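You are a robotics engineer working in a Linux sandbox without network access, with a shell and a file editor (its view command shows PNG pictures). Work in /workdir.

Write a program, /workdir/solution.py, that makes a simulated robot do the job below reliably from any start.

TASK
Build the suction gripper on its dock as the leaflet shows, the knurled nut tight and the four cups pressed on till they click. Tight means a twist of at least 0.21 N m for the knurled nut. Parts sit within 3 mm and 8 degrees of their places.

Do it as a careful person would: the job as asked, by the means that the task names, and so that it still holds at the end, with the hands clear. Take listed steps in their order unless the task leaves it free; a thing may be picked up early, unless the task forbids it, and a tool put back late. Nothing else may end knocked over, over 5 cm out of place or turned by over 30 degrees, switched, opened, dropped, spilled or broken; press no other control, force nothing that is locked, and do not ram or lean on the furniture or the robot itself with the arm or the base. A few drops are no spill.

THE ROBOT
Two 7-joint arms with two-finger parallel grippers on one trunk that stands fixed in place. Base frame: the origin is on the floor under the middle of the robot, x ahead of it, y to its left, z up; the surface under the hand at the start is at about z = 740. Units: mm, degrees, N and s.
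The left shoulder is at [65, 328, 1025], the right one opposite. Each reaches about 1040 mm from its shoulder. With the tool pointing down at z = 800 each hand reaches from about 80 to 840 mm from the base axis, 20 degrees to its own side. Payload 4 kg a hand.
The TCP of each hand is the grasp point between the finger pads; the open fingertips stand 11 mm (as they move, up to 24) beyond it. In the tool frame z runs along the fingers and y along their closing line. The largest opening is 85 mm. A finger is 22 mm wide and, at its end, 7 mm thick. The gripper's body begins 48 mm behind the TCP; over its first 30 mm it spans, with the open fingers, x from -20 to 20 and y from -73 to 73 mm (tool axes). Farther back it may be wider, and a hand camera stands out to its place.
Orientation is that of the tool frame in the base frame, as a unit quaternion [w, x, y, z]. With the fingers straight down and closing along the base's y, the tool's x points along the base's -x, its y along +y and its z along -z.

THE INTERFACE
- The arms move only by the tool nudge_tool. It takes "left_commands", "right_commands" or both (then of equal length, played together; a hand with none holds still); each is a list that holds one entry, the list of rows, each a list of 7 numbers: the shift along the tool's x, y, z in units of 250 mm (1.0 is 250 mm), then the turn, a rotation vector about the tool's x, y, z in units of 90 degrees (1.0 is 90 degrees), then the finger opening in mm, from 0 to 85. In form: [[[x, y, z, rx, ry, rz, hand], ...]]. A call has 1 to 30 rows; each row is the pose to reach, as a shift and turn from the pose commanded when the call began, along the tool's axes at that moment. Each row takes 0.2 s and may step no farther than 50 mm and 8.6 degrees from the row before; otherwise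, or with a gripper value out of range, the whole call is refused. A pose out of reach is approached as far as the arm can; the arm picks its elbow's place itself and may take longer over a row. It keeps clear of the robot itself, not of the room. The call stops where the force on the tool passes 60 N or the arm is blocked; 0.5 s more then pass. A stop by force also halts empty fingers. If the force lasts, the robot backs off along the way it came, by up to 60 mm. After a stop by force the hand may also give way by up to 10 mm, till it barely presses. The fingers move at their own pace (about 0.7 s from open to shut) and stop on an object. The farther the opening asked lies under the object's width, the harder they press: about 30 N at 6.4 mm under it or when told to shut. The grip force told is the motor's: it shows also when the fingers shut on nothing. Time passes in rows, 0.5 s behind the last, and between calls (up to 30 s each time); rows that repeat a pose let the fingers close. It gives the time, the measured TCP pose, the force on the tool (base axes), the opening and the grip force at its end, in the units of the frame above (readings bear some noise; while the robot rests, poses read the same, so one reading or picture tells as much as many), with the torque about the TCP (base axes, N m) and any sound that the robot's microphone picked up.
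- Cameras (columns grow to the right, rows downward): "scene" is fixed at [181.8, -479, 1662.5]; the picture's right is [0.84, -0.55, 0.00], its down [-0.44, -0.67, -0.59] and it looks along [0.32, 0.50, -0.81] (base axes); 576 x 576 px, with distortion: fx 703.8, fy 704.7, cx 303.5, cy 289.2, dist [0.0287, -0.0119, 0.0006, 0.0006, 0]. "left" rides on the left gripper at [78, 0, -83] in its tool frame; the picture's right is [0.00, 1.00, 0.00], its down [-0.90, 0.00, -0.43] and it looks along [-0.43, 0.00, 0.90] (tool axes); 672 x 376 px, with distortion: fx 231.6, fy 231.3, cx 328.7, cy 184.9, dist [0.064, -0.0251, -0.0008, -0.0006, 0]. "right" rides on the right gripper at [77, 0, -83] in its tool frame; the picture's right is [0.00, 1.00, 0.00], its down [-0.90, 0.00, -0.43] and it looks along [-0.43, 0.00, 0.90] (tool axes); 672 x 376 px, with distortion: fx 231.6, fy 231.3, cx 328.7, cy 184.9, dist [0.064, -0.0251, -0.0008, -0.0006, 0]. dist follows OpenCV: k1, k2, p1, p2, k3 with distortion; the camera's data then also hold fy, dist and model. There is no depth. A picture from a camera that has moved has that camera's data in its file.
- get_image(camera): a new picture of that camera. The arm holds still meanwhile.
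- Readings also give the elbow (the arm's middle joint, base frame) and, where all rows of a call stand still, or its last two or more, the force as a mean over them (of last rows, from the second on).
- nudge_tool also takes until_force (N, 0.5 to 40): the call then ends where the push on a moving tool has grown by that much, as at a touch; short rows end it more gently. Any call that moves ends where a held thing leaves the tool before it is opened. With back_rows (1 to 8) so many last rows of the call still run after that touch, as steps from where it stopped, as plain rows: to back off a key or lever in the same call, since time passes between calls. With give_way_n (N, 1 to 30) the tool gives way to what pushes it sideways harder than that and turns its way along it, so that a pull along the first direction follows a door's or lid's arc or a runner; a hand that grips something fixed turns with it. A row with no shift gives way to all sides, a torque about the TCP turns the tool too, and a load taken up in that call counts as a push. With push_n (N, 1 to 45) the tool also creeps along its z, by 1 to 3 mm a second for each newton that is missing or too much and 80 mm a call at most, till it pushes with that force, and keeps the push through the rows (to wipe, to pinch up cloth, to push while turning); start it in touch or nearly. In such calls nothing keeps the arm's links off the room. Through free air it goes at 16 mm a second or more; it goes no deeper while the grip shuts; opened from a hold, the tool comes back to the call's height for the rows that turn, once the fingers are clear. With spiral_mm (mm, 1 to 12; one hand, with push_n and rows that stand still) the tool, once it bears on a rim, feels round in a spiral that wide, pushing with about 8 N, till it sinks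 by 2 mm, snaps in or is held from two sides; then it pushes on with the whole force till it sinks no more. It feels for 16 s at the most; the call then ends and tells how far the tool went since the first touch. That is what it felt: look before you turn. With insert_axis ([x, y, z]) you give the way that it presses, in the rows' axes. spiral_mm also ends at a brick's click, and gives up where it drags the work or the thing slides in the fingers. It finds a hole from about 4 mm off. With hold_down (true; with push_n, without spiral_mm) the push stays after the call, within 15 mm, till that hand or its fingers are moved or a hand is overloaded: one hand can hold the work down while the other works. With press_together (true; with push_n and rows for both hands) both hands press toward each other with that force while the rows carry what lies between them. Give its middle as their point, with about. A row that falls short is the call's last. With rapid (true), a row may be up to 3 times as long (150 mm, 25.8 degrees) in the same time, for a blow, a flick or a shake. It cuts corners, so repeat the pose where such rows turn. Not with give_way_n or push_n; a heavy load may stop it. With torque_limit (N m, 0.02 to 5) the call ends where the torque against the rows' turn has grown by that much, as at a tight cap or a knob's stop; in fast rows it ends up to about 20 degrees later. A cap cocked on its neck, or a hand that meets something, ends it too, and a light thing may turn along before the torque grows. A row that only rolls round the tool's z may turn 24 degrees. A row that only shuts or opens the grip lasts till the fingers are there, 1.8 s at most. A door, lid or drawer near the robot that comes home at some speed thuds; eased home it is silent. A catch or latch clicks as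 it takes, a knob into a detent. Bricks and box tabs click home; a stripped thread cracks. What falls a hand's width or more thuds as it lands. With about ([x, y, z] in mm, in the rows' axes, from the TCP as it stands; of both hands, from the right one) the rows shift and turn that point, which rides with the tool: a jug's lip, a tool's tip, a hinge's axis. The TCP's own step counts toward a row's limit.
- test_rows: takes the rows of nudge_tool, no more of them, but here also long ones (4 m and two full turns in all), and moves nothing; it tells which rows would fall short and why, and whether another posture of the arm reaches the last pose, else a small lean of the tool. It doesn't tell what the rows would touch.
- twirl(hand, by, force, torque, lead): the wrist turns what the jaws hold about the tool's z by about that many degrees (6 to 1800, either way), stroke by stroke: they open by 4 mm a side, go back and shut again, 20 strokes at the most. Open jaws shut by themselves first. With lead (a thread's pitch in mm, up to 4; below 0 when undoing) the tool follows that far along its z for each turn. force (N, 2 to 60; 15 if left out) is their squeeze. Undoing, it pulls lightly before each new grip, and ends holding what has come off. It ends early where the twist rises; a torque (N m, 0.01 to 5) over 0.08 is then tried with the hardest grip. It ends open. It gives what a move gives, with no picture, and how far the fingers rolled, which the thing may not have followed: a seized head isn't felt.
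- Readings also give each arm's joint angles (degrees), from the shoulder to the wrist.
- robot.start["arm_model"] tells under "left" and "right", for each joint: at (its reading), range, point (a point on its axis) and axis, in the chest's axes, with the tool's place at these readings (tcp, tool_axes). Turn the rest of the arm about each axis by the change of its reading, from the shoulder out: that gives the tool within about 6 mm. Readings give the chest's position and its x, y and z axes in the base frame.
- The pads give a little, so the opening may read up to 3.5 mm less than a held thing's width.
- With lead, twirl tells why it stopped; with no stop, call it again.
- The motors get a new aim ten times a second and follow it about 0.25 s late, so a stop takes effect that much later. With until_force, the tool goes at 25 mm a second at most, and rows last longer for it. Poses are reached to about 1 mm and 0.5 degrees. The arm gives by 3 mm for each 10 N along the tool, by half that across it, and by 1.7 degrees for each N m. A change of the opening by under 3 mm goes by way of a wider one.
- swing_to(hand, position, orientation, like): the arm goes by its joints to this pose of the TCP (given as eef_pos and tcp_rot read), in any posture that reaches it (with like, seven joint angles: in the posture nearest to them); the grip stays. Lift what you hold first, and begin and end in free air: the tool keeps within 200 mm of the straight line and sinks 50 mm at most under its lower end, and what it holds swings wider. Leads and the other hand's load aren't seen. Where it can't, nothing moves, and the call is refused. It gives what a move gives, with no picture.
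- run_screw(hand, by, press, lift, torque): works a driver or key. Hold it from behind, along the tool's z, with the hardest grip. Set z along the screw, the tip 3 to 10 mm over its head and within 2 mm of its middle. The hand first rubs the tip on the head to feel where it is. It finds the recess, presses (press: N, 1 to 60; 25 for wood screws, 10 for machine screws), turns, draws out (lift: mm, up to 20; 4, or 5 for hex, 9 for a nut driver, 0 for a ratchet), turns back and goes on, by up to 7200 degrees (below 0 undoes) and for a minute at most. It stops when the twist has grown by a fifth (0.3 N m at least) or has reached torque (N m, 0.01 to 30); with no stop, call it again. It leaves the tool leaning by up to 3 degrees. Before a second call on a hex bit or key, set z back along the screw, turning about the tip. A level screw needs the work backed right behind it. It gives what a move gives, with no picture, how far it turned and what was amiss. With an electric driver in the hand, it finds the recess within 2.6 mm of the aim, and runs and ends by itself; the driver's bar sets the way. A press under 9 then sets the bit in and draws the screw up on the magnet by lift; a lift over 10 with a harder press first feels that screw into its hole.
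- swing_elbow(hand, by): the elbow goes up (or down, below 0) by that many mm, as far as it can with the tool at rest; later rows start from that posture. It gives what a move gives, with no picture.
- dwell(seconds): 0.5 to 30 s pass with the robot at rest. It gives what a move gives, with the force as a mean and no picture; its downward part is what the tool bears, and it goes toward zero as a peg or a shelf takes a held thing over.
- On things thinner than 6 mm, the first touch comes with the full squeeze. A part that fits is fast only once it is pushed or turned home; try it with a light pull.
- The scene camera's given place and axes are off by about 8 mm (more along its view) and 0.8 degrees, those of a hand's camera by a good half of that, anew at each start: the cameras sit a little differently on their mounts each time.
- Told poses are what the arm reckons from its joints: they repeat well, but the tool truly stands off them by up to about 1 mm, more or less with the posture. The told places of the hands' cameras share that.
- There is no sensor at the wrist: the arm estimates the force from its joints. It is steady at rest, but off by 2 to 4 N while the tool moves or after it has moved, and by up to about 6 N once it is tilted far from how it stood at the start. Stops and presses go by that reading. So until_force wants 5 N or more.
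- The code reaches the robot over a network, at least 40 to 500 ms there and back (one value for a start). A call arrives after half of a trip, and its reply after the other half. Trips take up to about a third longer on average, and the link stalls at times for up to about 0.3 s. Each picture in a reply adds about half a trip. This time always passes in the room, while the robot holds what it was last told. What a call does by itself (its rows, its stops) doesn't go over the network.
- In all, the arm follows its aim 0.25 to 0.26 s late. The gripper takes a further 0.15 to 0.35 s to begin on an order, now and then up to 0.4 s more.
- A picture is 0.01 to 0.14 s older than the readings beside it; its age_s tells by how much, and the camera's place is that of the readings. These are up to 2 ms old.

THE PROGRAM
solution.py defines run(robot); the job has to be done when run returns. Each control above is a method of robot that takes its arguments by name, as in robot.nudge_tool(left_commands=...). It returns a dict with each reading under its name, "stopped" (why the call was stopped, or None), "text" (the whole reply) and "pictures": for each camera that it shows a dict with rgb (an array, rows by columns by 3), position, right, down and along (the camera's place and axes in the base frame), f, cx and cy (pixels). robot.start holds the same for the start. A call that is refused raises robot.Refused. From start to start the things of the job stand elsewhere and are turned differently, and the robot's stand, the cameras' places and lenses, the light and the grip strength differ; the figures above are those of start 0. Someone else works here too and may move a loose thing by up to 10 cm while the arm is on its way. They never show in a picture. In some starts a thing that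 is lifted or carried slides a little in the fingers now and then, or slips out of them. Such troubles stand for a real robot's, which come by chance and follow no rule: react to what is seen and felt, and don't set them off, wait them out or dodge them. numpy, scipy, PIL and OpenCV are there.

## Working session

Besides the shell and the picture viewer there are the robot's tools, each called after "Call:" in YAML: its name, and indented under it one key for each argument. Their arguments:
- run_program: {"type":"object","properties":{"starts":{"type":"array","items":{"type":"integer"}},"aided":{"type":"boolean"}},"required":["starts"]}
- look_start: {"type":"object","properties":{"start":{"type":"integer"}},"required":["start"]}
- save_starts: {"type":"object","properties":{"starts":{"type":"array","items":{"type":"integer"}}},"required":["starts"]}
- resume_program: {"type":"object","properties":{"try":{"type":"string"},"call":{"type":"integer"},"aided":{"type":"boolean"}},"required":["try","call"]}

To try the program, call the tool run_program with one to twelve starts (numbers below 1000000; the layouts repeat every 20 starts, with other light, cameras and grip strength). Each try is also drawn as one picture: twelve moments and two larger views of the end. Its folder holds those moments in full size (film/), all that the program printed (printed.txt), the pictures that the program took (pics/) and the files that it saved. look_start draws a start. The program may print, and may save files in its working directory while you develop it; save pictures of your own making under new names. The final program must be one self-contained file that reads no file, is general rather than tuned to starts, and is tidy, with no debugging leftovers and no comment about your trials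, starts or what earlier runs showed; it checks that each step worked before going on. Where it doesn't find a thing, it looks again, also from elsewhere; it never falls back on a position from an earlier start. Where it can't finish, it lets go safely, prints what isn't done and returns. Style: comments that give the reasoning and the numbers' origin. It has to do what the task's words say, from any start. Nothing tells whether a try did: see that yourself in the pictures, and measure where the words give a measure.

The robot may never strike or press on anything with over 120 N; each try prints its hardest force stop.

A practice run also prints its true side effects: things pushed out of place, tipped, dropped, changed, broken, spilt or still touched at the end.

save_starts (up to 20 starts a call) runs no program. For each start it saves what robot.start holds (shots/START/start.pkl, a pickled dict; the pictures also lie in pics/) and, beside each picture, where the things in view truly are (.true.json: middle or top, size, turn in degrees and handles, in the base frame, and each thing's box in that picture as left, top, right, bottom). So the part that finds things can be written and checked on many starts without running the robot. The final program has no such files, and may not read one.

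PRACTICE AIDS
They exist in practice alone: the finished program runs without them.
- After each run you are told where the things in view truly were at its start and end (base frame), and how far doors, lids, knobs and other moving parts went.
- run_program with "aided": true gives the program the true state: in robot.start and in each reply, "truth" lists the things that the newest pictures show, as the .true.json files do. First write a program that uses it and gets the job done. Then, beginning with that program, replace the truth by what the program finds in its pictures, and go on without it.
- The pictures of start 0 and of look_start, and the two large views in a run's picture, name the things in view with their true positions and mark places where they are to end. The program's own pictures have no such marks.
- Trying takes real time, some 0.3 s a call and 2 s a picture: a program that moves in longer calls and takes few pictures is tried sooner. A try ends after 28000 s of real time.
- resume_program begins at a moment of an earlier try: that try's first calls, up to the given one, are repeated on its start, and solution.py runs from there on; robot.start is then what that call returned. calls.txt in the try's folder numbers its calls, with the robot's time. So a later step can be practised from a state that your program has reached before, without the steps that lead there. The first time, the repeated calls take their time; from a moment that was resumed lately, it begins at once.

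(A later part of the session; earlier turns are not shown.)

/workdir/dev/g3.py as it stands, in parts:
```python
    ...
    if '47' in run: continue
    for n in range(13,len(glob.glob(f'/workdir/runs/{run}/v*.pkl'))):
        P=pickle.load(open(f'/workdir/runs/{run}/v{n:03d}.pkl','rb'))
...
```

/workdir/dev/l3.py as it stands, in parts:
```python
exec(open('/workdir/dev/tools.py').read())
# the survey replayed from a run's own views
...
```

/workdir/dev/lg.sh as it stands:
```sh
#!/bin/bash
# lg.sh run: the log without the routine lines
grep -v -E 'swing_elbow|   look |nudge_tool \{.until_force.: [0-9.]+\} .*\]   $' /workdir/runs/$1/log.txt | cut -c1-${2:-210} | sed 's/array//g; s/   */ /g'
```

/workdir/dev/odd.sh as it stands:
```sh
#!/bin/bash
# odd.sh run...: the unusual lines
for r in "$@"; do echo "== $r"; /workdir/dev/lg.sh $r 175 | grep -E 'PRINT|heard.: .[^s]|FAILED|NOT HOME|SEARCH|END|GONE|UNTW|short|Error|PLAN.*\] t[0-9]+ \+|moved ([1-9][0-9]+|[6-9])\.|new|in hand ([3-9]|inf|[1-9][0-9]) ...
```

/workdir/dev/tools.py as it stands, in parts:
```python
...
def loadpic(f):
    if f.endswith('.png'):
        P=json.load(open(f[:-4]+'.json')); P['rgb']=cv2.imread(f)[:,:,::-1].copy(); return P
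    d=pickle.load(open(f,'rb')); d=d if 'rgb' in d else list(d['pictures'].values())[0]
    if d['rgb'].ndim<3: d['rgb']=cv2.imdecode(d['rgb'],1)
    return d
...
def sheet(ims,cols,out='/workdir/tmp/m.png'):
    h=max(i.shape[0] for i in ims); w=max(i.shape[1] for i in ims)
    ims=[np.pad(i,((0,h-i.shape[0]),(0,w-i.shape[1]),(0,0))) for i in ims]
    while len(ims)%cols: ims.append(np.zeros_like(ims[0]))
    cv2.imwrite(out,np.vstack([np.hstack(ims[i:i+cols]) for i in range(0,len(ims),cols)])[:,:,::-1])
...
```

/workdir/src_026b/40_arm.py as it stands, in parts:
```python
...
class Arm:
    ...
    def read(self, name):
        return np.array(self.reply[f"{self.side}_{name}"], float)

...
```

Call:
run_program:
  starts: [50,47,60,61,62,63,64,65,66,68,69,74]

```text
start 50: the program ran to its end; ended at 1238 s after 374 calls; force stops 0; side effects: none; picture: runs/028_start50/film.png
truly, at the start (base frame, mm): marker sleeve middle [545.0, 207.0, 763.0], turned 21.0 degrees; bumper ring middle [829.0, 52.0, 749.0], turned 27.0 degrees; manifold middle [637.0, 521.0, 756.0], turned -79.0 degrees; stem retainer middle [712.0, 327.0, 749.0], turned -58.0 degrees; bronze filter middle [615.0, 178.0, 749.0], turned 143.0 degrees; cup stem middle [457.0, -31.0, 765.0], turned -54.0 degrees; bronze filter middle [616.0, -179.0, 763.0], turned 26.0 degrees; cup stem middle [498.0, -335.0, 765.0], turned -70.0 degrees; bronze filter middle [758.0, -130.0, 763.0], turned 81.0 degrees; cup stem middle [602.0, -368.0, 765.0], turned -53.0 degrees; bronze filter middle [783.0, -254.0, 749.0], turned -76.0 degrees; cup stem middle [432.0, -192.0, 765.0], turned -96.0 degrees; knurled nut middle [710.0, 116.0, 747.0], turned -89.0 degrees; suction cup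 middle [547.0, 3.0, 758.0], turned 44.0 degrees; suction cup middle [665.0, -116.0, 772.0], turned 28.0 degrees; suction cup middle [823.0, -215.0, 758.0], turned -149.0 degrees
truly, at the end (base frame, mm): marker sleeve middle [637.0, 100.0, 785.0], turned 21.0 degrees; bumper ring middle [638.0, 100.0, 817.0], turned -36.0 degrees; manifold middle [637.0, 100.0, 844.0], turned -92.0 degrees; stem retainer middle [637.0, 100.0, 877.0], turned -93.0 degrees; cup stem middle [689.0, 98.0, 876.0], turned -56.0 degrees; cup stem middle [585.0, 103.0, 876.0], turned -72.0 degrees; cup stem middle [635.0, 48.0, 876.0], turned -54.0 degrees; cup stem middle [639.0, 152.0, 876.0], turned -100.0 degrees; knurled nut middle [637.0, 100.0, 893.0], turned -128.0 degrees; suction cup middle [689.0, 98.0, 908.0], turned 43.0 degrees; suction cup middle [639.0, 152.0, 908.0], turned 27.0 degrees; suction cup middle [635.0, 48.0, 908.0], turned -128.0 degrees; suction cup middle [585.0, 103.0, 908.0], turned 146.0 degrees
Trying again: no stem is to be seen where a hand can get at it.
Trying again: no stem is to be seen where a hand can get at it.
Trying again: no stem is to be seen where a hand can get at it.
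The gripper is built.

start 47: the program ran to its end; ended at 1037 s after 329 calls; force stops 0; side effects: none; picture: runs/028_start47/film.png
truly, at the start (base frame, mm): marker sleeve middle [418.0, 147.0, 763.0], turned 98.0 degrees; bumper ring middle [758.0, 84.0, 749.0], turned 75.0 degrees; manifold middle [632.0, 476.0, 756.0], turned 112.0 degrees; stem retainer middle [694.0, 234.0, 749.0], turned -42.0 degrees; bronze filter middle [426.0, -268.0, 749.0], turned -117.0 degrees; cup stem middle [678.0, -19.0, 765.0], turned 100.0 degrees; bronze filter middle [608.0, -276.0, 763.0], turned 20.0 degrees; cup stem middle [349.0, -228.0, 765.0], turned -148.0 degrees; bronze filter middle [533.0, -285.0, 763.0], turned -147.0 degrees; cup stem middle [605.0, 28.0, 765.0], turned 121.0 degrees; bronze filter middle [560.0, -94.0, 763.0], turned 162.0 degrees; cup stem middle [575.0, -380.0, 765.0], turned -110.0 degrees; knurled nut middle [658.0, 58.0, 747.0], turned 62.0 degrees; suction cup middle [509.0, -373.0, 758.0], turned -18.0 degrees; suction cup middle [725.0, -304.0, 758.0], turned 131.0 degrees; suction cup middle [503.0, -42.0, 757.0], turned 91.0 degrees
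truly, at the end (base frame, mm): marker sleeve middle [537.0, 50.0, 785.0], turned 92.0 degrees; bumper ring middle [537.0, 49.0, 817.0], turned 79.0 degrees; manifold middle [537.0, 50.0, 844.0], turned 90.0 degrees; stem retainer middle [536.0, 50.0, 877.0], turned -90.0 degrees; cup stem middle [536.0, -2.0, 876.0], turned 100.0 degrees; cup stem middle [537.0, 102.0, 876.0], turned -150.0 degrees; cup stem middle [588.0, 50.0, 876.0], turned 117.0 degrees; cup stem middle [485.0, 50.0, 876.0], turned -113.0 degrees; knurled nut middle [537.0, 50.0, 893.0], turned 32.0 degrees; suction cup middle [537.0, 102.0, 908.0], turned -18.0 degrees; suction cup middle [536.0, -2.0, 908.0], turned 130.0 degrees; suction cup middle [588.0, 50.0, 908.0], turned 85.0 degrees; suction cup middle [485.0, 50.0, 908.0], turned 120.0 degrees
The gripper is built.

start 60: the program ran to its end; ended at 1011 s after 317 calls; force stops 0; side effects: none; picture: runs/028_start60/film.png
truly, at the start (base frame, mm): marker sleeve middle [445.0, 233.0, 763.0], turned 104.0 degrees; bumper ring middle [380.0, 368.0, 749.0], turned 128.0 degrees; manifold middle [447.0, 525.0, 756.0], turned -58.0 degrees; stem retainer middle [592.0, 256.0, 749.0], turned -36.0 degrees; bronze filter middle [574.0, 110.0, 749.0], turned 14.0 degrees; cup stem middle [354.0, 156.0, 765.0], turned 39.0 degrees; bronze filter middle [409.0, 83.0, 749.0], turned -122.0 degrees; cup stem middle [749.0, -193.0, 765.0], turned -125.0 degrees; bronze filter middle [649.0, -41.0, 749.0], turned -30.0 degrees; cup stem middle [632.0, 110.0, 765.0], turned -88.0 degrees; bronze filter middle [664.0, -86.0, 749.0], turned 41.0 degrees; cup stem middle [487.0, 75.0, 765.0], turned 48.0 degrees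; knurled nut middle [384.0, 215.0, 747.0], turned -97.0 degrees; suction cup middle [612.0, 47.0, 758.0], turned 142.0 degrees; suction cup middle [378.0, -112.0, 758.0], turned 147.0 degrees; suction cup middle [575.0, -290.0, 758.0], turned -114.0 degrees
truly, at the end (base frame, mm): marker sleeve middle [487.0, 150.0, 785.0], turned 106.0 degrees; bumper ring middle [487.0, 149.0, 817.0], turned 126.0 degrees; manifold middle [487.0, 150.0, 844.0], turned -90.0 degrees; stem retainer middle [488.0, 151.0, 877.0], turned 1.0 degrees; cup stem middle [488.0, 98.0, 876.0], turned -124.0 degrees; cup stem middle [435.0, 150.0, 876.0], turned -90.0 degrees; knurled nut middle [487.0, 150.0, 893.0], turned -159.0 degrees; suction cup middle [487.0, 202.0, 908.0], turned 151.0 degrees; suction cup middle [539.0, 150.0, 908.0], turned 157.0 degrees; suction cup middle [488.0, 98.0, 908.0], turned -114.0 degrees
The gripper is built.

start 61: the program ran to its end; ended at 1034 s after 365 calls; force stops 0; side effects: none; picture: runs/028_start61/film.png
truly, at the start (base frame, mm): marker sleeve middle [452.0, -37.0, 763.0], turned 19.0 degrees; bumper ring middle [513.0, 180.0, 749.0], turned -94.0 degrees; manifold middle [599.0, 400.0, 756.0], turned -42.0 degrees; stem retainer middle [726.0, 181.0, 749.0], turned -41.0 degrees; bronze filter middle [653.0, -44.0, 749.0], turned -152.0 degrees; cup stem middle [743.0, -461.0, 765.0], turned -55.0 degrees; bronze filter middle [658.0, -317.0, 763.0], turned 41.0 degrees; cup stem middle [739.0, -70.0, 765.0], turned 2.0 degrees; bronze filter middle [738.0, -407.0, 749.0], turned 151.0 degrees; cup stem middle [758.0, -310.0, 765.0], turned 62.0 degrees; bronze filter middle [618.0, -87.0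, 759.0], turned 36.0 degrees; cup stem middle [356.0, -163.0, 765.0], turned -156.0 degrees; knurled nut middle [499.0, 44.0, 747.0], turned -115.0 degrees; suction cup middle [730.0, 15.0, 758.0], turned 74.0 degrees; suction cup middle [649.0, -132.0, 758.0], turned -94.0 degrees; suction cup middle [782.0, -234.0, 758.0], turned -67.0 degrees
truly, at the end (base frame, mm): marker sleeve middle [587.0, -50.0, 785.0], turned 19.0 degrees; bumper ring middle [587.0, -50.0, 817.0], turned -98.0 degrees; manifold middle [587.0, -50.0, 844.0], turned -90.0 degrees; stem retainer middle [588.0, -50.0, 877.0], turned -91.0 degrees; cup stem middle [535.0, -50.0, 876.0], turned -54.0 degrees; cup stem middle [587.0, -102.0, 876.0], turned 61.0 degrees; cup stem middle [639.0, -50.0, 876.0], turned -157.0 degrees; knurled nut middle [587.0, -50.0, 893.0], turned -143.0 degrees; suction cup middle [587.0, 2.0, 908.0], turned 74.0 degrees; suction cup middle [639.0, -50.0, 908.0], turned -104.0 degrees; suction cup middle [535.0, -50.0, 908.0], turned -67.0 degrees; suction cup middle [587.0, -102.0, 908.0], turned -44.0 degrees; parts board middle [622.0, -305.0, 751.0], turned -90.0 degrees
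Trying again: the filter slipped out of the fingers.
Trying again: the retainer slipped out of the fingers.
The gripper is built.

start 62: the program ran to its end; ended at 863 s after 297 calls; force stops 0; side effects: none; picture: runs/028_start62/film.png
truly, at the start (base frame, mm): marker sleeve middle [433.0, 136.0, 763.0], turned -98.0 degrees; bumper ring middle [344.0, 34.0, 749.0], turned -99.0 degrees; manifold middle [610.0, 390.0, 756.0], turned 87.0 degrees; stem retainer middle [575.0, 150.0, 749.0], turned -47.0 degrees; bronze filter middle [577.0, -231.0, 763.0], turned 6.0 degrees; cup stem middle [590.0, -96.0, 765.0], turned -100.0 degrees; bronze filter middle [649.0, -385.0, 749.0], turned 15.0 degrees; cup stem middle [333.0, -152.0, 765.0], turned 49.0 degrees; bronze filter middle [555.0, -490.0, 749.0], turned -160.0 degrees; cup stem middle [658.0, -239.0, 765.0], turned 90.0 degrees; bronze filter middle [677.0, -183.0, 749.0], turned -158.0 degrees; cup stem middle [390.0, -277.0, 765.0], turned 13.0 degrees; knurled nut middle [355.0, -50.0, 747.0], turned 149.0 degrees; suction cup middle [377.0, -367.0, 758.0], turned 101.0 degrees; suction cup middle [605.0, 8.0, 758.0], turned 86.0 degrees; suction cup middle [495.0, -420.0, 772.0], turned 56.0 degrees
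truly, at the end (base frame, mm): marker sleeve middle [487.0, -50.0, 785.0], turned -101.0 degrees; bumper ring middle [487.0, -50.0, 817.0], turned -102.0 degrees; manifold middle [488.0, -50.0, 844.0], turned 90.0 degrees; stem retainer middle [488.0, -50.0, 877.0], turned -90.0 degrees; cup stem middle [487.0, -102.0, 876.0], turned -71.0 degrees; cup stem middle [539.0, -50.0, 876.0], turned 50.0 degrees; cup stem middle [435.0, -49.0, 876.0], turned 92.0 degrees; cup stem middle [488.0, 3.0, 876.0], turned 14.0 degrees; knurled nut middle [487.0, -50.0, 893.0], turned 120.0 degrees; suction cup middle [488.0, 3.0, 908.0], turned 101.0 degrees; suction cup middle [487.0, -102.0, 908.0], turned 85.0 degrees; suction cup middle [539.0, -50.0, 908.0], turned 56.0 degrees; suction cup middle [435.0, -49.0, 908.0], turned 121.0 degrees; parts board middle [529.0, -299.0, 751.0], turned -89.0 degrees
The gripper is built.

start 63: the program ran to its end; ended at 928 s after 301 calls; force stops 0; side effects: none; picture: runs/028_start63/film.png
truly, at the start (base frame, mm): marker sleeve middle [655.0, 160.0, 763.0], turned -149.0 degrees; bumper ring middle [347.0, 26.0, 749.0], turned 56.0 degrees; manifold middle [425.0, 460.0, 756.0], turned -61.0 degrees; stem retainer middle [637.0, 307.0, 749.0], turned -54.0 degrees; bronze filter middle [617.0, -307.0, 749.0], turned 98.0 degrees; cup stem middle [686.0, 76.0, 765.0], turned 42.0 degrees; bronze filter middle [386.0, -198.0, 749.0], turned -70.0 degrees; cup stem middle [710.0, -304.0, 765.0], turned 23.0 degrees; bronze filter middle [581.0, -145.0, 763.0], turned 162.0 degrees; cup stem middle [417.0, -342.0, 765.0], turned 80.0 degrees; bronze filter middle [390.0, -89.0, 749.0], turned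 172.0 degrees; cup stem middle [599.0, 54.0, 765.0], turned -115.0 degrees; knurled nut middle [377.0, 172.0, 747.0], turned 95.0 degrees; suction cup middle [567.0, -353.0, 758.0], turned 163.0 degrees; suction cup middle [670.0, -123.0, 758.0], turned 116.0 degrees; suction cup middle [400.0, -275.0, 758.0], turned -9.0 degrees
truly, at the end (base frame, mm): marker sleeve middle [487.0, 99.0, 785.0], turned -152.0 degrees; bumper ring middle [487.0, 100.0, 817.0], turned 52.0 degrees; manifold middle [487.0, 100.0, 844.0], turned -91.0 degrees; stem retainer middle [486.0, 100.0, 877.0], turned -92.0 degrees; cup stem middle [435.0, 101.0, 876.0], turned 43.0 degrees; cup stem middle [486.0, 48.0, 876.0], turned 23.0 degrees; cup stem middle [538.0, 99.0, 876.0], turned -117.0 degrees; knurled nut middle [487.0, 100.0, 893.0], turned 64.0 degrees; suction cup middle [435.0, 101.0, 908.0], turned 163.0 degrees; suction cup middle [486.0, 48.0, 908.0], turned 116.0 degrees; suction cup middle [538.0, 99.0, 908.0], turned -9.0 degrees; suction cup middle [488.0, 152.0, 908.0], turned -78.0 degrees
The gripper is built.

start 64: the program ran to its end; ended at 1140 s after 383 calls; force stops 0; side effects: none; picture: runs/028_start64/film.png
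truly, at the start (base frame, mm): marker sleeve middle [663.0, -53.0, 763.0], turned -26.0 degrees; bumper ring middle [546.0, 251.0, 749.0], turned -151.0 degrees; manifold middle [551.0, 394.0, 756.0], turned 95.0 degrees; stem retainer middle [745.0, 215.0, 749.0], turned 82.0 degrees; bronze filter middle [713.0, -206.0, 749.0], turned 48.0 degrees; cup stem middle [469.0, -443.0, 765.0], turned 88.0 degrees; bronze filter middle [439.0, -85.0, 749.0], turned 62.0 degrees; cup stem middle [665.0, 76.0, 765.0], turned 165.0 degrees; bronze filter middle [634.0, 28.0, 749.0], turned 35.0 degrees; cup stem middle [313.0, -56.0, 765.0], turned 145.0 degrees; bronze filter middle [687.0, -333.0, 749.0], turned 78.0 degrees; cup stem middle [722.0, -380.0, 750.0], turned -67.0 degrees; knurled nut middle [774.0, 8.0, 747.0], turned -170.0 degrees; suction cup middle [431.0, 90.0, 758.0], turned -178.0 degrees; suction cup middle [409.0, 10.0, 758.0], turned -66.0 degrees; suction cup middle [617.0, -220.0, 772.0], turned 154.0 degrees
truly, at the end (base frame, mm): marker sleeve middle [537.0, 0.0, 785.0], turned -23.0 degrees; bumper ring middle [538.0, 0.0, 817.0], turned -150.0 degrees; manifold middle [537.0, 0.0, 844.0], turned 90.0 degrees; stem retainer middle [538.0, 0.0, 877.0], turned 90.0 degrees; cup stem middle [537.0, 52.0, 876.0], turned 87.0 degrees; cup stem middle [485.0, -1.0, 876.0], turned 167.0 degrees; cup stem middle [589.0, 0.0, 876.0], turned 146.0 degrees; cup stem middle [537.0, -52.0, 876.0], turned 147.0 degrees; knurled nut middle [537.0, 0.0, 893.0], turned 136.0 degrees; suction cup middle [537.0, 52.0, 908.0], turned -179.0 degrees; suction cup middle [485.0, -1.0, 908.0], turned -75.0 degrees; suction cup middle [589.0, 0.0, 908.0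], turned 154.0 degrees; suction cup middle [537.0, -52.0, 908.0], turned -92.0 degrees; parts board middle [572.0, -255.0, 751.0], turned -90.0 degrees
Trying again: the sleeve is not in the fingers as planned.
The gripper is built.

start 65: the program ran to its end; ended at 894 s after 316 calls; force stops 0; side effects: none; picture: runs/028_start65/film.png
truly, at the start (base frame, mm): marker sleeve middle [621.0, 51.0, 763.0], turned -112.0 degrees; bumper ring middle [710.0, 100.0, 749.0], turned 153.0 degrees; manifold middle [416.0, 124.0, 756.0], turned -151.0 degrees; stem retainer middle [601.0, 437.0, 749.0], turned -172.0 degrees; bronze filter middle [705.0, 17.0, 749.0], turned -133.0 degrees; cup stem middle [370.0, -107.0, 765.0], turned 103.0 degrees; bronze filter middle [432.0, -51.0, 749.0], turned 13.0 degrees; cup stem middle [486.0, -45.0, 751.0], turned 178.0 degrees; bronze filter middle [675.0, -70.0, 749.0], turned -115.0 degrees; cup stem middle [704.0, -151.0, 765.0], turned -175.0 degrees; bronze filter middle [718.0, -326.0, 749.0], turned -159.0 degrees; cup stem middle [416.0, -231.0, 765.0], turned 79.0 degrees; knurled nut middle [658.0, 190.0, 747.0], turned -65.0 degrees; suction cup middle [730.0, -37.0, 758.0], turned 104.0 degrees; suction cup middle [597.0, -248.0, 772.0], turned -74.0 degrees; suction cup middle [552.0, -371.0, 758.0], turned 146.0 degrees
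truly, at the end (base frame, mm): marker sleeve middle [537.0, 50.0, 785.0], turned -110.0 degrees; bumper ring middle [537.0, 50.0, 817.0], turned 155.0 degrees; manifold middle [537.0, 50.0, 844.0], turned -180.0 degrees; stem retainer middle [538.0, 51.0, 877.0], turned -180.0 degrees; cup stem middle [537.0, 102.0, 876.0], turned 101.0 degrees; cup stem middle [589.0, 50.0, 876.0], turned 44.0 degrees; cup stem middle [537.0, -2.0, 876.0], turned -174.0 degrees; cup stem middle [485.0, 50.0, 876.0], turned 80.0 degrees; knurled nut middle [537.0, 50.0, 893.0], turned -94.0 degrees; suction cup middle [537.0, -2.0, 908.0], turned 104.0 degrees; suction cup middle [485.0, 50.0, 908.0], turned -74.0 degrees; suction cup middle [537.0, 102.0, 908.0], turned 146.0 degrees; suction cup middle [589.0, 50.0, 908.0], turned -52.0 degrees
The gripper is built.

start 66: the program ran to its end; ended at 1079 s after 385 calls; force stops 0; side effects: none; picture: runs/028_start66/film.png
truly, at the start (base frame, mm): marker sleeve middle [627.0, 139.0, 763.0], turned 152.0 degrees; bumper ring middle [524.0, 232.0, 749.0], turned 46.0 degrees; manifold middle [567.0, 577.0, 756.0], turned -119.0 degrees; stem retainer middle [527.0, 377.0, 749.0], turned -78.0 degrees; bronze filter middle [620.0, -62.0, 763.0], turned 32.0 degrees; cup stem middle [392.0, 19.0, 765.0], turned -25.0 degrees; bronze filter middle [416.0, 136.0, 749.0], turned -41.0 degrees; cup stem middle [425.0, 116.0, 750.0], turned -119.0 degrees; bronze filter middle [527.0, -97.0, 763.0], turned -153.0 degrees; cup stem middle [372.0, -132.0, 765.0], turned -24.0 degrees; bronze filter middle [689.0, -76.0, 749.0], turned 152.0 degrees; cup stem middle [679.0, -187.0, 765.0], turned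 -82.0 degrees; knurled nut middle [638.0, 220.0, 747.0], turned -147.0 degrees; suction cup middle [542.0, -286.0, 758.0], turned -72.0 degrees; suction cup middle [537.0, 46.0, 758.0], turned -176.0 degrees; suction cup middle [444.0, -256.0, 758.0], turned 35.0 degrees
truly, at the end (base frame, mm): marker sleeve middle [537.0, 150.0, 785.0], turned 144.0 degrees; bumper ring middle [537.0, 149.0, 817.0], turned 11.0 degrees; manifold middle [537.0, 150.0, 844.0], turned -90.0 degrees; stem retainer middle [537.0, 150.0, 877.0], turned -90.0 degrees; cup stem middle [589.0, 151.0, 876.0], turned -25.0 degrees; cup stem middle [537.0, 98.0, 876.0], turned 113.0 degrees; cup stem middle [538.0, 203.0, 876.0], turned -25.0 degrees; cup stem middle [486.0, 150.0, 876.0], turned -81.0 degrees; knurled nut middle [537.0, 150.0, 893.0], turned -168.0 degrees; suction cup middle [538.0, 203.0, 908.0], turned -73.0 degrees; suction cup middle [537.0, 98.0, 908.0], turned -176.0 degrees; suction cup middle [486.0, 150.0, 908.0], turned 34.0 degrees; suction cup middle [589.0, 151.0, 908.0], turned 45.0 degrees
Trying again: the stem is not in the fingers as planned.
Trying again: the nut slipped out of the fingers.
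The gripper is built.

start 68: the program ran to its end; ended at 1034 s after 342 calls; force stops 0; side effects: none; picture: runs/028_start68/film.png
truly, at the start (base frame, mm): marker sleeve middle [620.0, 66.0, 763.0], turned -1.0 degrees; bumper ring middle [470.0, 133.0, 749.0], turned -119.0 degrees; manifold middle [371.0, 388.0, 756.0], turned -86.0 degrees; stem retainer middle [660.0, 255.0, 749.0], turned -74.0 degrees; bronze filter middle [410.0, -319.0, 749.0], turned -102.0 degrees; cup stem middle [558.0, 48.0, 765.0], turned 51.0 degrees; bronze filter middle [519.0, -32.0, 749.0], turned -23.0 degrees; cup stem middle [351.0, -153.0, 765.0], turned 103.0 degrees; bronze filter middle [595.0, -351.0, 749.0], turned -58.0 degrees; cup stem middle [397.0, 63.0, 765.0], turned -161.0 degrees; bronze filter middle [415.0, -240.0, 749.0], turned -70.0 degrees; cup stem middle [346.0, -228.0, 765.0], turned 93.0 degrees; knurled nut middle [332.0, 40.0, 747.0], turned 93.0 degrees; suction cup middle [649.0, -138.0, 758.0], turned 72.0 degrees; suction cup middle [500.0, -141.0, 772.0], turned 95.0 degrees; suction cup middle [656.0, -281.0, 758.0], turned -113.0 degrees
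truly, at the end (base frame, mm): marker sleeve middle [487.0, 51.0, 785.0], turned -6.0 degrees; bumper ring middle [487.0, 50.0, 817.0], turned -157.0 degrees; manifold middle [487.0, 50.0, 844.0], turned -91.0 degrees; stem retainer middle [488.0, 50.0, 877.0], turned -91.0 degrees; cup stem middle [489.0, 102.0, 876.0], turned 48.0 degrees; cup stem middle [539.0, 49.0, 876.0], turned 101.0 degrees; cup stem middle [435.0, 51.0, 876.0], turned -156.0 degrees; cup stem middle [487.0, -2.0, 876.0], turned 95.0 degrees; knurled nut middle [487.0, 50.0, 893.0], turned 62.0 degrees; suction cup middle [539.0, 49.0, 908.0], turned 72.0 degrees; suction cup middle [435.0, 51.0, 908.0], turned 96.0 degrees; suction cup middle [487.0, -2.0, 908.0], turned -112.0 degrees; suction cup middle [489.0, 102.0, 908.0], turned 103.0 degrees
Trying again: the sleeve is not in the fingers as planned.
The gripper is built.

start 69: the program ran to its end; ended at 999 s after 326 calls; force stops 0; side effects: none; picture: runs/028_start69/film.png
truly, at the start (base frame, mm): marker sleeve middle [703.0, 100.0, 763.0], turned -157.0 degrees; bumper ring middle [491.0, 226.0, 749.0], turned 165.0 degrees; manifold middle [529.0, 455.0, 756.0], turned -24.0 degrees; stem retainer middle [644.0, 246.0, 749.0], turned -37.0 degrees; bronze filter middle [431.0, -38.0, 749.0], turned 134.0 degrees; cup stem middle [615.0, 87.0, 765.0], turned -172.0 degrees; bronze filter middle [535.0, -105.0, 763.0], turned 158.0 degrees; cup stem middle [594.0, -346.0, 765.0], turned -129.0 degrees; bronze filter middle [437.0, 48.0, 749.0], turned 175.0 degrees; cup stem middle [736.0, -92.0, 765.0], turned -46.0 degrees; bronze filter middle [584.0, -228.0, 763.0], turned 107.0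 degrees; cup stem middle [719.0, 26.0, 765.0], turned -151.0 degrees; knurled nut middle [468.0, 318.0, 747.0], turned -175.0 degrees; suction cup middle [720.0, -158.0, 758.0], turned 149.0 degrees; suction cup middle [538.0, 10.0, 758.0], turned 172.0 degrees; suction cup middle [569.0, -279.0, 772.0], turned -69.0 degrees
truly, at the end (base frame, mm): marker sleeve middle [537.0, 99.0, 785.0], turned -158.0 degrees; bumper ring middle [537.0, 100.0, 817.0], turned 170.0 degrees; manifold middle [537.0, 100.0, 844.0], turned -2.0 degrees; stem retainer middle [537.0, 100.0, 877.0], turned -2.0 degrees; cup stem middle [589.0, 98.0, 876.0], turned -173.0 degrees; cup stem middle [540.0, 152.0, 876.0], turned -134.0 degrees; cup stem middle [535.0, 49.0, 876.0], turned -47.0 degrees; cup stem middle [485.0, 102.0, 876.0], turned -153.0 degrees; knurled nut middle [537.0, 100.0, 893.0], turned 159.0 degrees; suction cup middle [535.0, 49.0, 908.0], turned 146.0 degrees; suction cup middle [589.0, 98.0, 908.0], turned 96.0 degrees; suction cup middle [485.0, 102.0, 908.0], turned -69.0 degrees; suction cup middle [540.0, 152.0, 908.0], turned -62.0 degrees
The gripper is built.

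start 74: the program ran to its end; ended at 1063 s after 342 calls; force stops 0; side effects: none; picture: runs/028_start74/film.png
truly, at the start (base frame, mm): marker sleeve middle [415.0, 162.0, 763.0], turned 2.0 degrees; bumper ring middle [265.0, 180.0, 749.0], turned 59.0 degrees; manifold middle [543.0, 430.0, 756.0], turned -14.0 degrees; stem retainer middle [655.0, 251.0, 749.0], turned -62.0 degrees; bronze filter middle [451.0, -391.0, 749.0], turned 123.0 degrees; cup stem middle [619.0, 21.0, 765.0], turned 112.0 degrees; bronze filter middle [501.0, -300.0, 763.0], turned 84.0 degrees; cup stem middle [363.0, -184.0, 765.0], turned 45.0 degrees; bronze filter middle [540.0, -3.0, 759.0], turned -81.0 degrees; cup stem middle [666.0, -328.0, 765.0], turned -31.0 degrees; bronze filter middle [520.0, -333.0, 763.0], turned 17.0 degrees; cup stem middle [385.0, -338.0, 765.0], turned -170.0 degrees; knurled nut middle [399.0, -56.0, 747.0], turned 5.0 degrees; suction cup middle [603.0, 172.0, 758.0], turned -178.0 degrees; suction cup middle [612.0, 110.0, 758.0], turned -32.0 degrees; suction cup middle [670.0, -268.0, 758.0], turned -44.0 degrees
truly, at the end (base frame, mm): marker sleeve middle [487.0, 51.0, 785.0], turned 1.0 degrees; bumper ring middle [487.0, 50.0, 817.0], turned 59.0 degrees; manifold middle [487.0, 50.0, 844.0], turned 0.0 degrees; stem retainer middle [486.0, 50.0, 877.0], turned -90.0 degrees; cup stem middle [487.0, -2.0, 876.0], turned 110.0 degrees; cup stem middle [539.0, 50.0, 876.0], turned 44.0 degrees; cup stem middle [434.0, 50.0, 876.0], turned -30.0 degrees; cup stem middle [487.0, 102.0, 876.0], turned -171.0 degrees; knurled nut middle [487.0, 50.0, 893.0], turned -27.0 degrees; suction cup middle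 [539.0, 50.0, 908.0], turned -145.0 degrees; suction cup middle [487.0, 102.0, 908.0], turned -33.0 degrees; suction cup middle [487.0, -2.0, 908.0], turned -10.0 degrees; suction cup middle [434.0, 50.0, 908.0], turned 150.0 degrees
The gripper is built.
```

```bash
cd /workdir; dev/odd.sh 028_start{50,47,60,61,62,63,64,65,66,68,69,74} | grep -v -E "PLAN [lr] |END real|is built" | cut -c1-165 | head -70
```

```text
== 028_start50
 544.2 c226 PRINT Trying again: no stem is to be seen where a hand can get at it.
 556.7 c231 PRINT Trying again: no stem is to be seen where a hand can get at it.
 567.4 c235 PRINT Trying again: no stem is to be seen where a hand can get at it.
 570.7 c237 SEARCH ['stem']
 579.3 c239 now stem [ 603.8 -367.5 765. ] tilt 0.0 yaw 0.0 m1.38 moved 434.6 
== 028_start47
== 028_start60
 577.0 c214 NOT HOME stem 7.590850770650768 [0.26 0.62 7.59 0.79] 
== 028_start61
 209.8 c74 in hand 3.7 [-0.3 -0.1 1.6 1.9 0. ] 0.53 [-0.2 -0. 2.1 0.2 -0. ] 0.51 
 285.3 c105 nudge_tool {} [ 528.1 -163.5 819. ] F [ 0.3 -0.1 -0.3] gap 0.0 j [ 24 40 8 94 -7 46 -13] stopped in row 9 (right hand): the held thing left the tool 
 290.6 c109 NOT HOME filter None 
 290.6 c109 NOT HOME filter None 
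 290.6 c109 NOT HOME filter None 
 290.6 c109 NOT HOME filter None 
 290.6 c109 SEARCH ['filter']
 298.2 c112 now filter [ 459.4 -241.6 749. ] tilt 0.0 yaw 0.0 m1.53 moved 212.6 
 298.2 c112 PRINT Trying again: the filter slipped out of the fingers.
 558.7 c238 nudge_tool {} [666.7 89.6 818.4] F [ 0.4 -1.8 0.1] gap 0.0 j [ 20 51 -3 72 5 46 -10] stopped in row 8 (left hand): the held thing left the tool 
 559.5 c239 SEARCH ['retainer']
 562.5 c241 now retainer [680.5 109.4 748.8] tilt 0.0 yaw 35.6 m1.61 new 
 562.5 c241 PRINT Trying again: the retainer slipped out of the fingers.
== 028_start62
 458.1 c192 NOT HOME stem 11.59392131326337 [-0.18 -0.4 11.59 0.8 ] 
== 028_start63
 371.7 c153 in hand 6.7 [-0. 0. 0.1 -1.7 0. ] 0.29 [ 0. -0.1 6.1 0.1 -0. ] 0.59 
== 028_start64
 125.3 c34 now sleeve [724.8 -80.1 763. ] tilt 0.0 yaw 0.0 m1.51 moved 65.8 
 125.3 c34 GONE sleeve [665. -52.7 763. ] tilt 0.0 yaw 0.0 m1.55 
 125.3 c34 PRINT Trying again: the sleeve is not in the fingers as planned.
 150.9 c44 in hand 3.0 [-0.6 -0.1 0.9 -1.1 -0. ] 0.49 [-0.6 -0.1 1.1 -0.9 -0. ] 0.52 
 531.7 c205 in hand 3.1 [-0.7 -0.8 0.5 -1.7 -0. ] 0.29 [-1.4 -0.9 1.9 -3.9 -0. ] 0.32 
 536.7 c207 in hand 4.1 [-0.3 0.1 0.4 -1. 0. ] 0.28 [0.1 0.2 1.9 0.1 0. ] 0.31 
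== 028_start65
== 028_start66
 522.2 c210 in hand 4.6 [ 0.2 0.4 -0. -0. -0. ] 0.06 [ 4.4 0.8 0.1 -0.1 -0. ] 0.27 
 538.9 c216 PRINT Trying again: the stem is not in the fingers as planned.
 543.4 c217 UNTWIST [-89.5 -58.4 -77.8 100.1 -49.4 70.2 -16.5]
 577.9 c231 in hand 3.1 [ 0.3 0.4 0.7 -0.2 0. ] 0.18 [ 0.2 0.1 2. -0.1 -0. ] 0.34 
 608.0 c247 now stem [503.5 569.7 765. ] tilt 0.0 yaw -0.0 m1.65 moved 6.6 
 608.0 c247 GONE stem [500.5 575.6 765. ] tilt 0.0 yaw -60.3 m0.00 
 693.3 c286 nudge_tool {} [638. 219.9 943.3] F [-0.2 -1.6 -0.1] gap 0.0 j [12 42 4 63 -3 75 -9] stopped in row 8 (left hand): the held thing left the tool 
 696.3 c289 NOT HOME nut None [-1.08 -0.64 -1.85 0.16] 
 696.3 c289 SEARCH ['nut']
 699.8 c291 now nut [638.8 243.9 747.3] tilt 0.0 yaw 0.0 m1.76 new 
 699.8 c291 PRINT Trying again: the nut slipped out of the fingers.
== 028_start68
 160.4 c47 now sleeve [652. 125.1 763. ] tilt 0.0 yaw 0.0 m1.30 moved 66.8 
 160.4 c47 GONE sleeve [621.2 65.9 763. ] tilt 0.0 yaw 0.0 m1.34 
 160.4 c47 PRINT Trying again: the sleeve is not in the fingers as planned.
== 028_start69
 147.1 c46 in hand 3.1 [-0.5 -0.1 0.3 0.4 0. ] 0.49 [-0.3 -0. 0.2 0.2 0. ] 0.50 
 311.2 c116 in hand 3.0 [ 1.1 0. 0.7 -0.3 0. ] 0.48 [-0.1 0. 2.7 -0. -0. ] 0.62 
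== 028_start74
 153.7 c45 in hand 3.0 [-0.3 -0.1 0.2 0.2 0. ] 0.57 [-0.1 -0.1 0.2 -0. 0. ] 0.58 
 976.9 c305 in hand 3.2 [ 0.6 -0.1 -0.4 0.5 0. ] 0.32 [-0.2 0.2 -2.2 0.1 0. ] 0.37 
```

```bash
cd /workdir && tail -22 runs/028_start60/log.txt | cut -c1-170; for d in runs/028_* runs/027_start5[1-9]; do echo $(basename $d) snaps $(grep -c "'snap'" $d/log.txt) torque $(grep -c "rose to the torque" $d/log.txt) twirls $(grep -c "twirl" $d/log.txt); done
```

```text
 982.9 c306    look v087 right [486.    97.96 957.63] gap 40.3
 982.9 c306     in hand 1.2 [ 0.1 -0.  -0.3  0.4 -0. ] 0.62 [ 0.1 -0.  -0.4  0.2  0. ] 0.62 
 982.9 c306     seat (array([488.1,  98.3, 890.3]), array([-0. ,  0.4,  0.3]), 'yaw 0.2 twist 0.4') s0.58
 988.6 c308       nudge_tool {'until_force': 8.0} [487.7  97.6 933.6] F [1.6 0.2 5.8] gap 40.3 j [ 49  45   9  59  -6  76 -41] {'heard': 'snap'}  
 988.6 c308   lower cup off [ 0.61 -0.18  0.54]
 993.0 c311    look v088 right [ 487.68   97.84 1000.24] gap 49.7
 993.0 c311     seat (array([488. ,  98.1, 890.5]), array([ 0.4, -0.2,  0.5]), 'yaw 0.3 twist 0.6') s0.62
 993.0 c311     HOME cup 0.7393570338324068 [0.93 0.   0.74 0.67] 
 993.0 c311 CHECK
 997.3 c313    look v089 right [ 405.89  149.75 1008.12] gap 85.2
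 997.3 c313     seat (array([488.4,  98.3, 890.6]), array([0.5, 0.1, 0.6]), 'yaw 0.4 twist 0.5') s0.68
 997.3 c313     HOME cup 0.5920978319058846 [0.09 0.01 0.59 0.75] 
 997.3 c313     seat (array([436. , 149.8, 890.5]), array([-0.2, -0. ,  0.5]), 'yaw 0.4 twist 0.3') s0.67
 997.3 c313     HOME cup 2.193184344644193 [-0.    0.08  2.19  0.8 ] 
 997.3 c313     seat (array([487.5, 202.2, 890.5]), array([-0. ,  0.2,  0.5]), 'yaw 0.5 twist 0.2') s0.68
 997.3 c313     HOME cup 0.43123397632949295 [-0.09 -0.07  0.43  0.7 ] 
 997.3 c313     seat (array([540. , 150.6, 890.7]), array([ 0.1, -0. ,  0.7]), 'yaw 0.5 twist 0.2') s0.67
 997.3 c313     HOME cup 0.12762718437609802 [-0.35 -0.09  0.13  0.73] 
1003.6 c315       swing_elbow {'by': 300} [ 414.2  539.2 1038. ] F [ 0.6 -0.6 -0.5] gap 85.2 j [-6 16 32 91 -9 75 40]   
1010.4 c317       swing_elbow {'by': 300} [ 412.2 -540.1 1040.7] F [ 1.8  1.8 -0.3] gap 85.2 j [ -3  16  37  92 -10  76  41]   
1010.4 c317 PRINT The gripper is built.
1010.4 c317 END real 1509 cpu 137
028_start47 snaps 4 torque 2 twirls 4
028_start50 snaps 4 torque 2 twirls 8
028_start60 snaps 4 torque 2 twirls 4
028_start61 snaps 4 torque 2 twirls 4
028_start62 snaps 4 torque 2 twirls 4
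028_start63 snaps 4 torque 2 twirls 5
028_start64 snaps 4 torque 2 twirls 4
028_start65 snaps 4 torque 2 twirls 4
028_start66 snaps 4 torque 2 twirls 4
028_start68 snaps 4 torque 2 twirls 4
028_start69 snaps 4 torque 2 twirls 6
028_start74 snaps 4 torque 2 twirls 4
027_start51 snaps 4 torque 2 twirls 4
027_start52 snaps 4 torque 2 twirls 4
027_start53 snaps 4 torque 2 twirls 4
027_start56 snaps 4 torque 2 twirls 4
027_start57 snaps 4 torque 2 twirls 4
027_start58 snaps 4 torque 2 twirls 5
027_start59 snaps 4 torque 2 twirls 4
```

View /workdir/runs/028_start60/film.png

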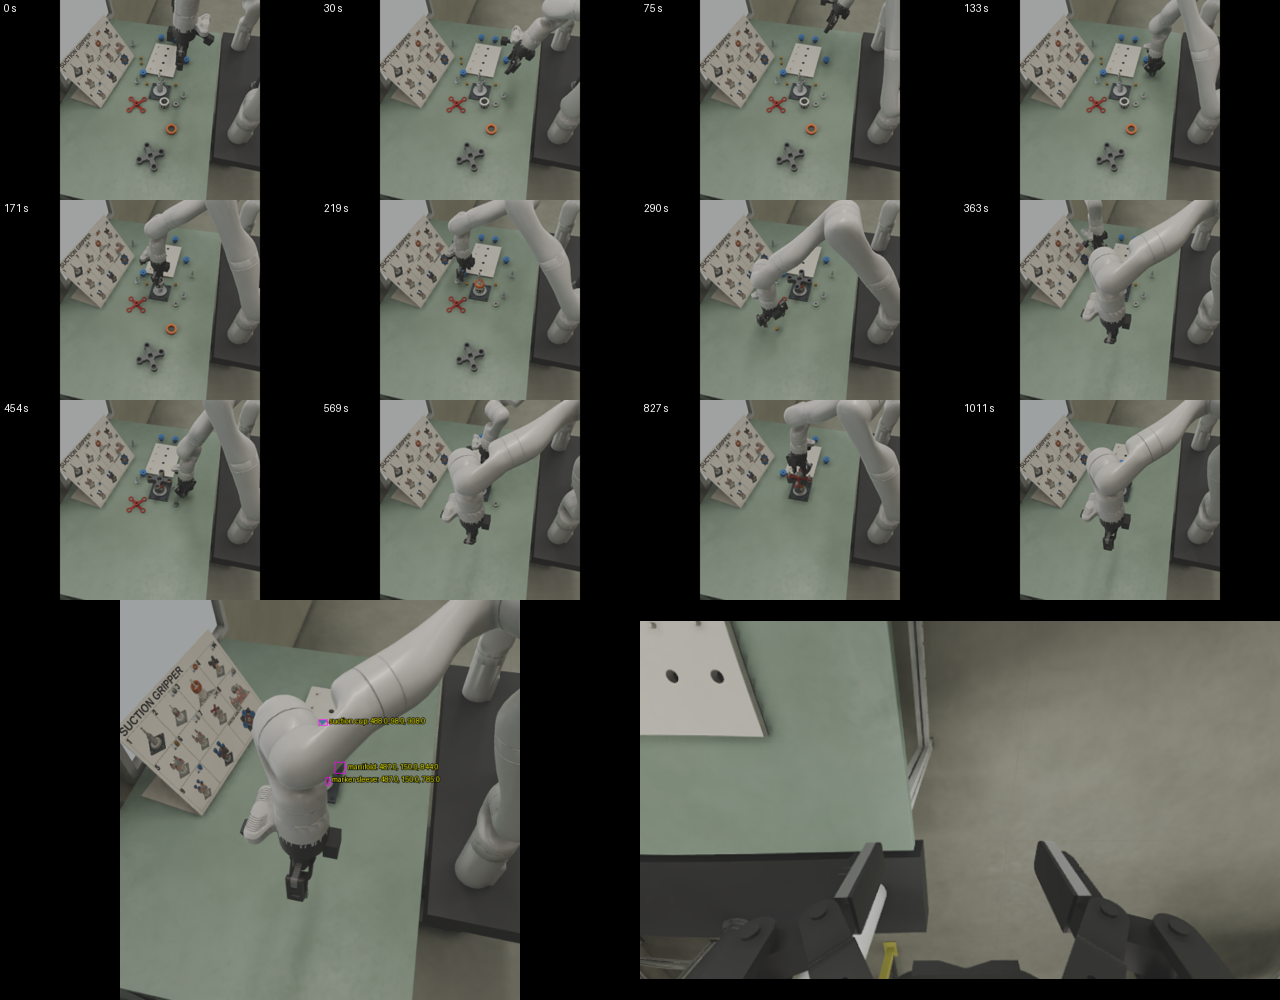

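```bash
cd /workdir && cat > dev/f1.py <<'E'
exec(open('/workdir/dev/tools.py').read())
ims=[]
for run in sys.argv[1:]:
    fs=sorted(glob.glob(f'/workdir/runs/{run}/v*.pkl'))
    im=loadpic(fs[-1])['rgb'] if fs else cv2.imread(sorted(glob.glob(f'/workdir/runs/{run}/pics/*.png'),key=lambda f:int(os.path.basename(f).split('_')[0]))[-1])[:,:,::-1]
    im=(255*(im[:260,180:490]/255.)**0.75).astype(np.uint8).copy(); cv2.putText(im,run,(3,250),0,0.5,(255,255,0),1); ims.append(im)
sheet(ims,4)
E
cd runs; OMP_NUM_THREADS=1 python3 ../dev/f1.py 028_*; cd ..; ls runs/028_start60/pics | tail -3; awk '/c20[0-9] ==== STEP/{f=1} f' runs/028_start66/log.txt | head -48 | cut -c1-175
```

```text
357_right.png
359_right.json
359_right.png
 497.3 c201 ==== STEP 10 ('stem', 3, 111.5, 120) real 874
 497.3 c201 PLAN l stem [398.9 522.5 751.7] t109 c6.0/6.3 y137 l57 w23 tip10.2 -> [450. 575.] t0 +3.0 y140 l-52 (1.8s)
 506.4 c203       swing_elbow {'by': 300} [ 410.4 -539.9 1038.6] F [ 0.1  0.6 -0.1] gap 25.6 j [-4 16 36 92 -9 75 41]   
 514.7 c205       swing_elbow {'by': 300} [403.4 519.6 838.1] F [-0.6 -1.1  0. ] gap 85.1 j [   5   56   11   88   30   81 -149]   
 514.7 c206    look v060 left [401.71 519.82 838.47] gap 85.1
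 514.7 c206 PLAN l stem [398.9 522.5 751.7] t109 c5.6/5.9 y137 l57 w23 tip10.2 -> [450. 575.] t0 +3.0 y140 l-52 (0.0s)
 520.9 c208       nudge_tool {'until_force': 10.0} [404.7 518.9 767.9] F [-0.2 -2.4  0.7] gap 33.3 j [   5   64   11   86   29   76 -153]   
 522.2 c210    look v061 left [403.44 519.18 768.09] gap 22.4
 522.2 c210     in hand 4.6 [ 0.2  0.4 -0.  -0.  -0. ] 0.06 [ 4.4  0.8  0.1 -0.1 -0. ] 0.27 
 538.9 c215       swing_elbow {'by': 300} [305.8 576.3 931.6] F [ 1.  -1.  -0.1] gap 85.1 j [-97  20 -38 117 -18  49 103]   
 538.9 c216    look v062 left [305.97 575.86 931.87] gap 85.1
 538.9 c216     now stem [398.7 527.  751.4] tilt 108.0 yaw -53.0 m1.13 moved 4.5 
 538.9 c216 PRINT Trying again: the stem is not in the fingers as planned.
 538.9 c216 CHECK
 543.4 c217 UNTWIST [-89.5 -58.4 -77.8 100.1 -49.4  70.2 -16.5]
 553.8 c221       swing_elbow {'by': 300} [466.9 110.1 983.9] F [ 1.9 -1.2  0.5] gap 85.1 j [ 61  20  22 102  21  53 -82]   
 553.8 c222    look v063 left [467.   110.5  983.96] gap 85.1
 553.8 c222     seat (array([485.4, 151.1, 851.1]), array([-0.1, -0.3, -0.4]), 'yaw 0.2 twist 0.0') s0.58
 553.8 c222     HOME stem 4.1167373422968465 [ 0.32 -0.17  4.12  0.79] 
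 553.8 c222     seat (array([537.2, 203.3, 851.1]), array([-0.2,  0. , -0.4]), 'yaw 0.2 twist 0.1') s0.59
 553.8 c222     HOME stem -1.0840994264328805 [ 0.7   0.08 -1.08  0.72] 
 553.8 c222     seat (array([589.3, 151.4, 851.1]), array([-0.2, -0.2, -0.4]), 'yaw 0.1 twist 0.0') s0.59
 553.8 c222     HOME stem -1.9368325339158294 [ 0.86  0.49 -1.94  0.69] 
 553.8 c222     seat (array([537.4,  99.3, 831.6]), array([-0.2,  0.1, -0.4]), 'yaw 0.1 twist 0.1') s0.59
 553.8 c222     HOME filter 0.0  
 553.8 c222 ==== STEP 10 ('stem', 3, 111.5, 120) real 942
 553.8 c222 PLAN l stem [400.1 525.2 749.7] t104 c1.7/1.8 y-53 l-3 w23 tip13.7 -> [450. 575.] t104 +0.0 y-40 l-3 (0.2s)
 564.2 c224       swing_elbow {'by': 300} [392.6 534.6 838.7] F [ 0.6 -1.3 -0.6] gap 85.1 j [-38  29 -12 113  14  40  70]   
 564.2 c225    look v064 left [392.48 533.89 838.09] gap 85.1
 564.2 c225     now stem [398.9 525.  750.8] tilt 106.6 yaw -52.1 m1.19 moved 1.2 
 564.2 c225 PLAN l stem [398.9 525.  750.8] t107 c0.6/0.7 y-52 l-0 w23 tip15.2 -> [450. 575.] t107 +0.0 y-40 l-0 (3.4s)
 573.9 c227       nudge_tool {'until_force': 10.0} [391.7 535.9 767.9] F [ 1.4 -0.9 -0.1] gap 33.3 j [-39  38 -10 117  15  26  70]   
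 575.2 c229    look v065 left [391.65 534.74 767.62] gap 23.7
 575.2 c229     in hand 1.3 [-0.3 -0.2  0.4 -1.1  0. ] 0.21 [ 1.1 -0.   0.7 -0.2  0. ] 0.25 
 577.9 c231    look v066 left [440.42 583.23 802.94] gap 23.7
 577.9 c231     in hand 3.1 [ 0.3  0.4  0.7 -0.2  0. ] 0.18 [ 0.2  0.1  2.  -0.1 -0. ] 0.34 
 581.2 c232       nudge_tool {'until_force': 8.0} [440.5 584.3 771.3] F [ 0.4 -1.6  0.6] gap 23.7 j [-40  42  -8 104  10  34  65]   
 584.6 c235    look v067 left [440.68 583.11 841.53] gap 32.6
 584.6 c235     now stem [447.6 572.2 751.6] tilt 108.6 yaw -33.8 m1.22 moved 4.1 
 584.6 c235 ==== STEP 10 ('stem', 3, 111.5, 120) real 979
 584.6 c235 PLAN l stem [447.6 572.2 751.6] t109 c4.9/5.9 y-34 l-51 w23 tip9.4 -> [500. 575.] t0 +3.0 y-60 l58 (0.1s)
 587.9 c237    look v068 left [449.81 571.37 836.5 ] gap 85.1
 587.9 c237 PLAN l stem [447.6 572.2 751.6] t109 c4.5/5.5 y-34 l-51 w23 tip9.4 -> [500. 575.] t0 +3.0 y-60 l58 (0.0s)
 594.0 c239       nudge_tool {'until_force': 10.0} [449.5 571.8 768.9] F [ 0.1 -0.7  0.2] gap 33.6 j [-6 66  9 71 26 83 33]   
 595.4 c241    look v069 left [449.61 571.16 767.68] gap 23.7
 595.4 c241     in hand 0.9 [-0.2 -0.4 -0.  -1.4 -0. ] 0.27 [-14.6  -0.3   0.1  -0.9  -0. ] 0.23 
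 600.6 c243    look v070 left [490.89 588.79 802.09] gap 23.7
 600.6 c243     in hand 1.2 [-0.4 -0.1  0.1 -0.9  0. ] 0.36 [ 0.2 -0.1  1.9 -0.1  0. ] 0.34 
```

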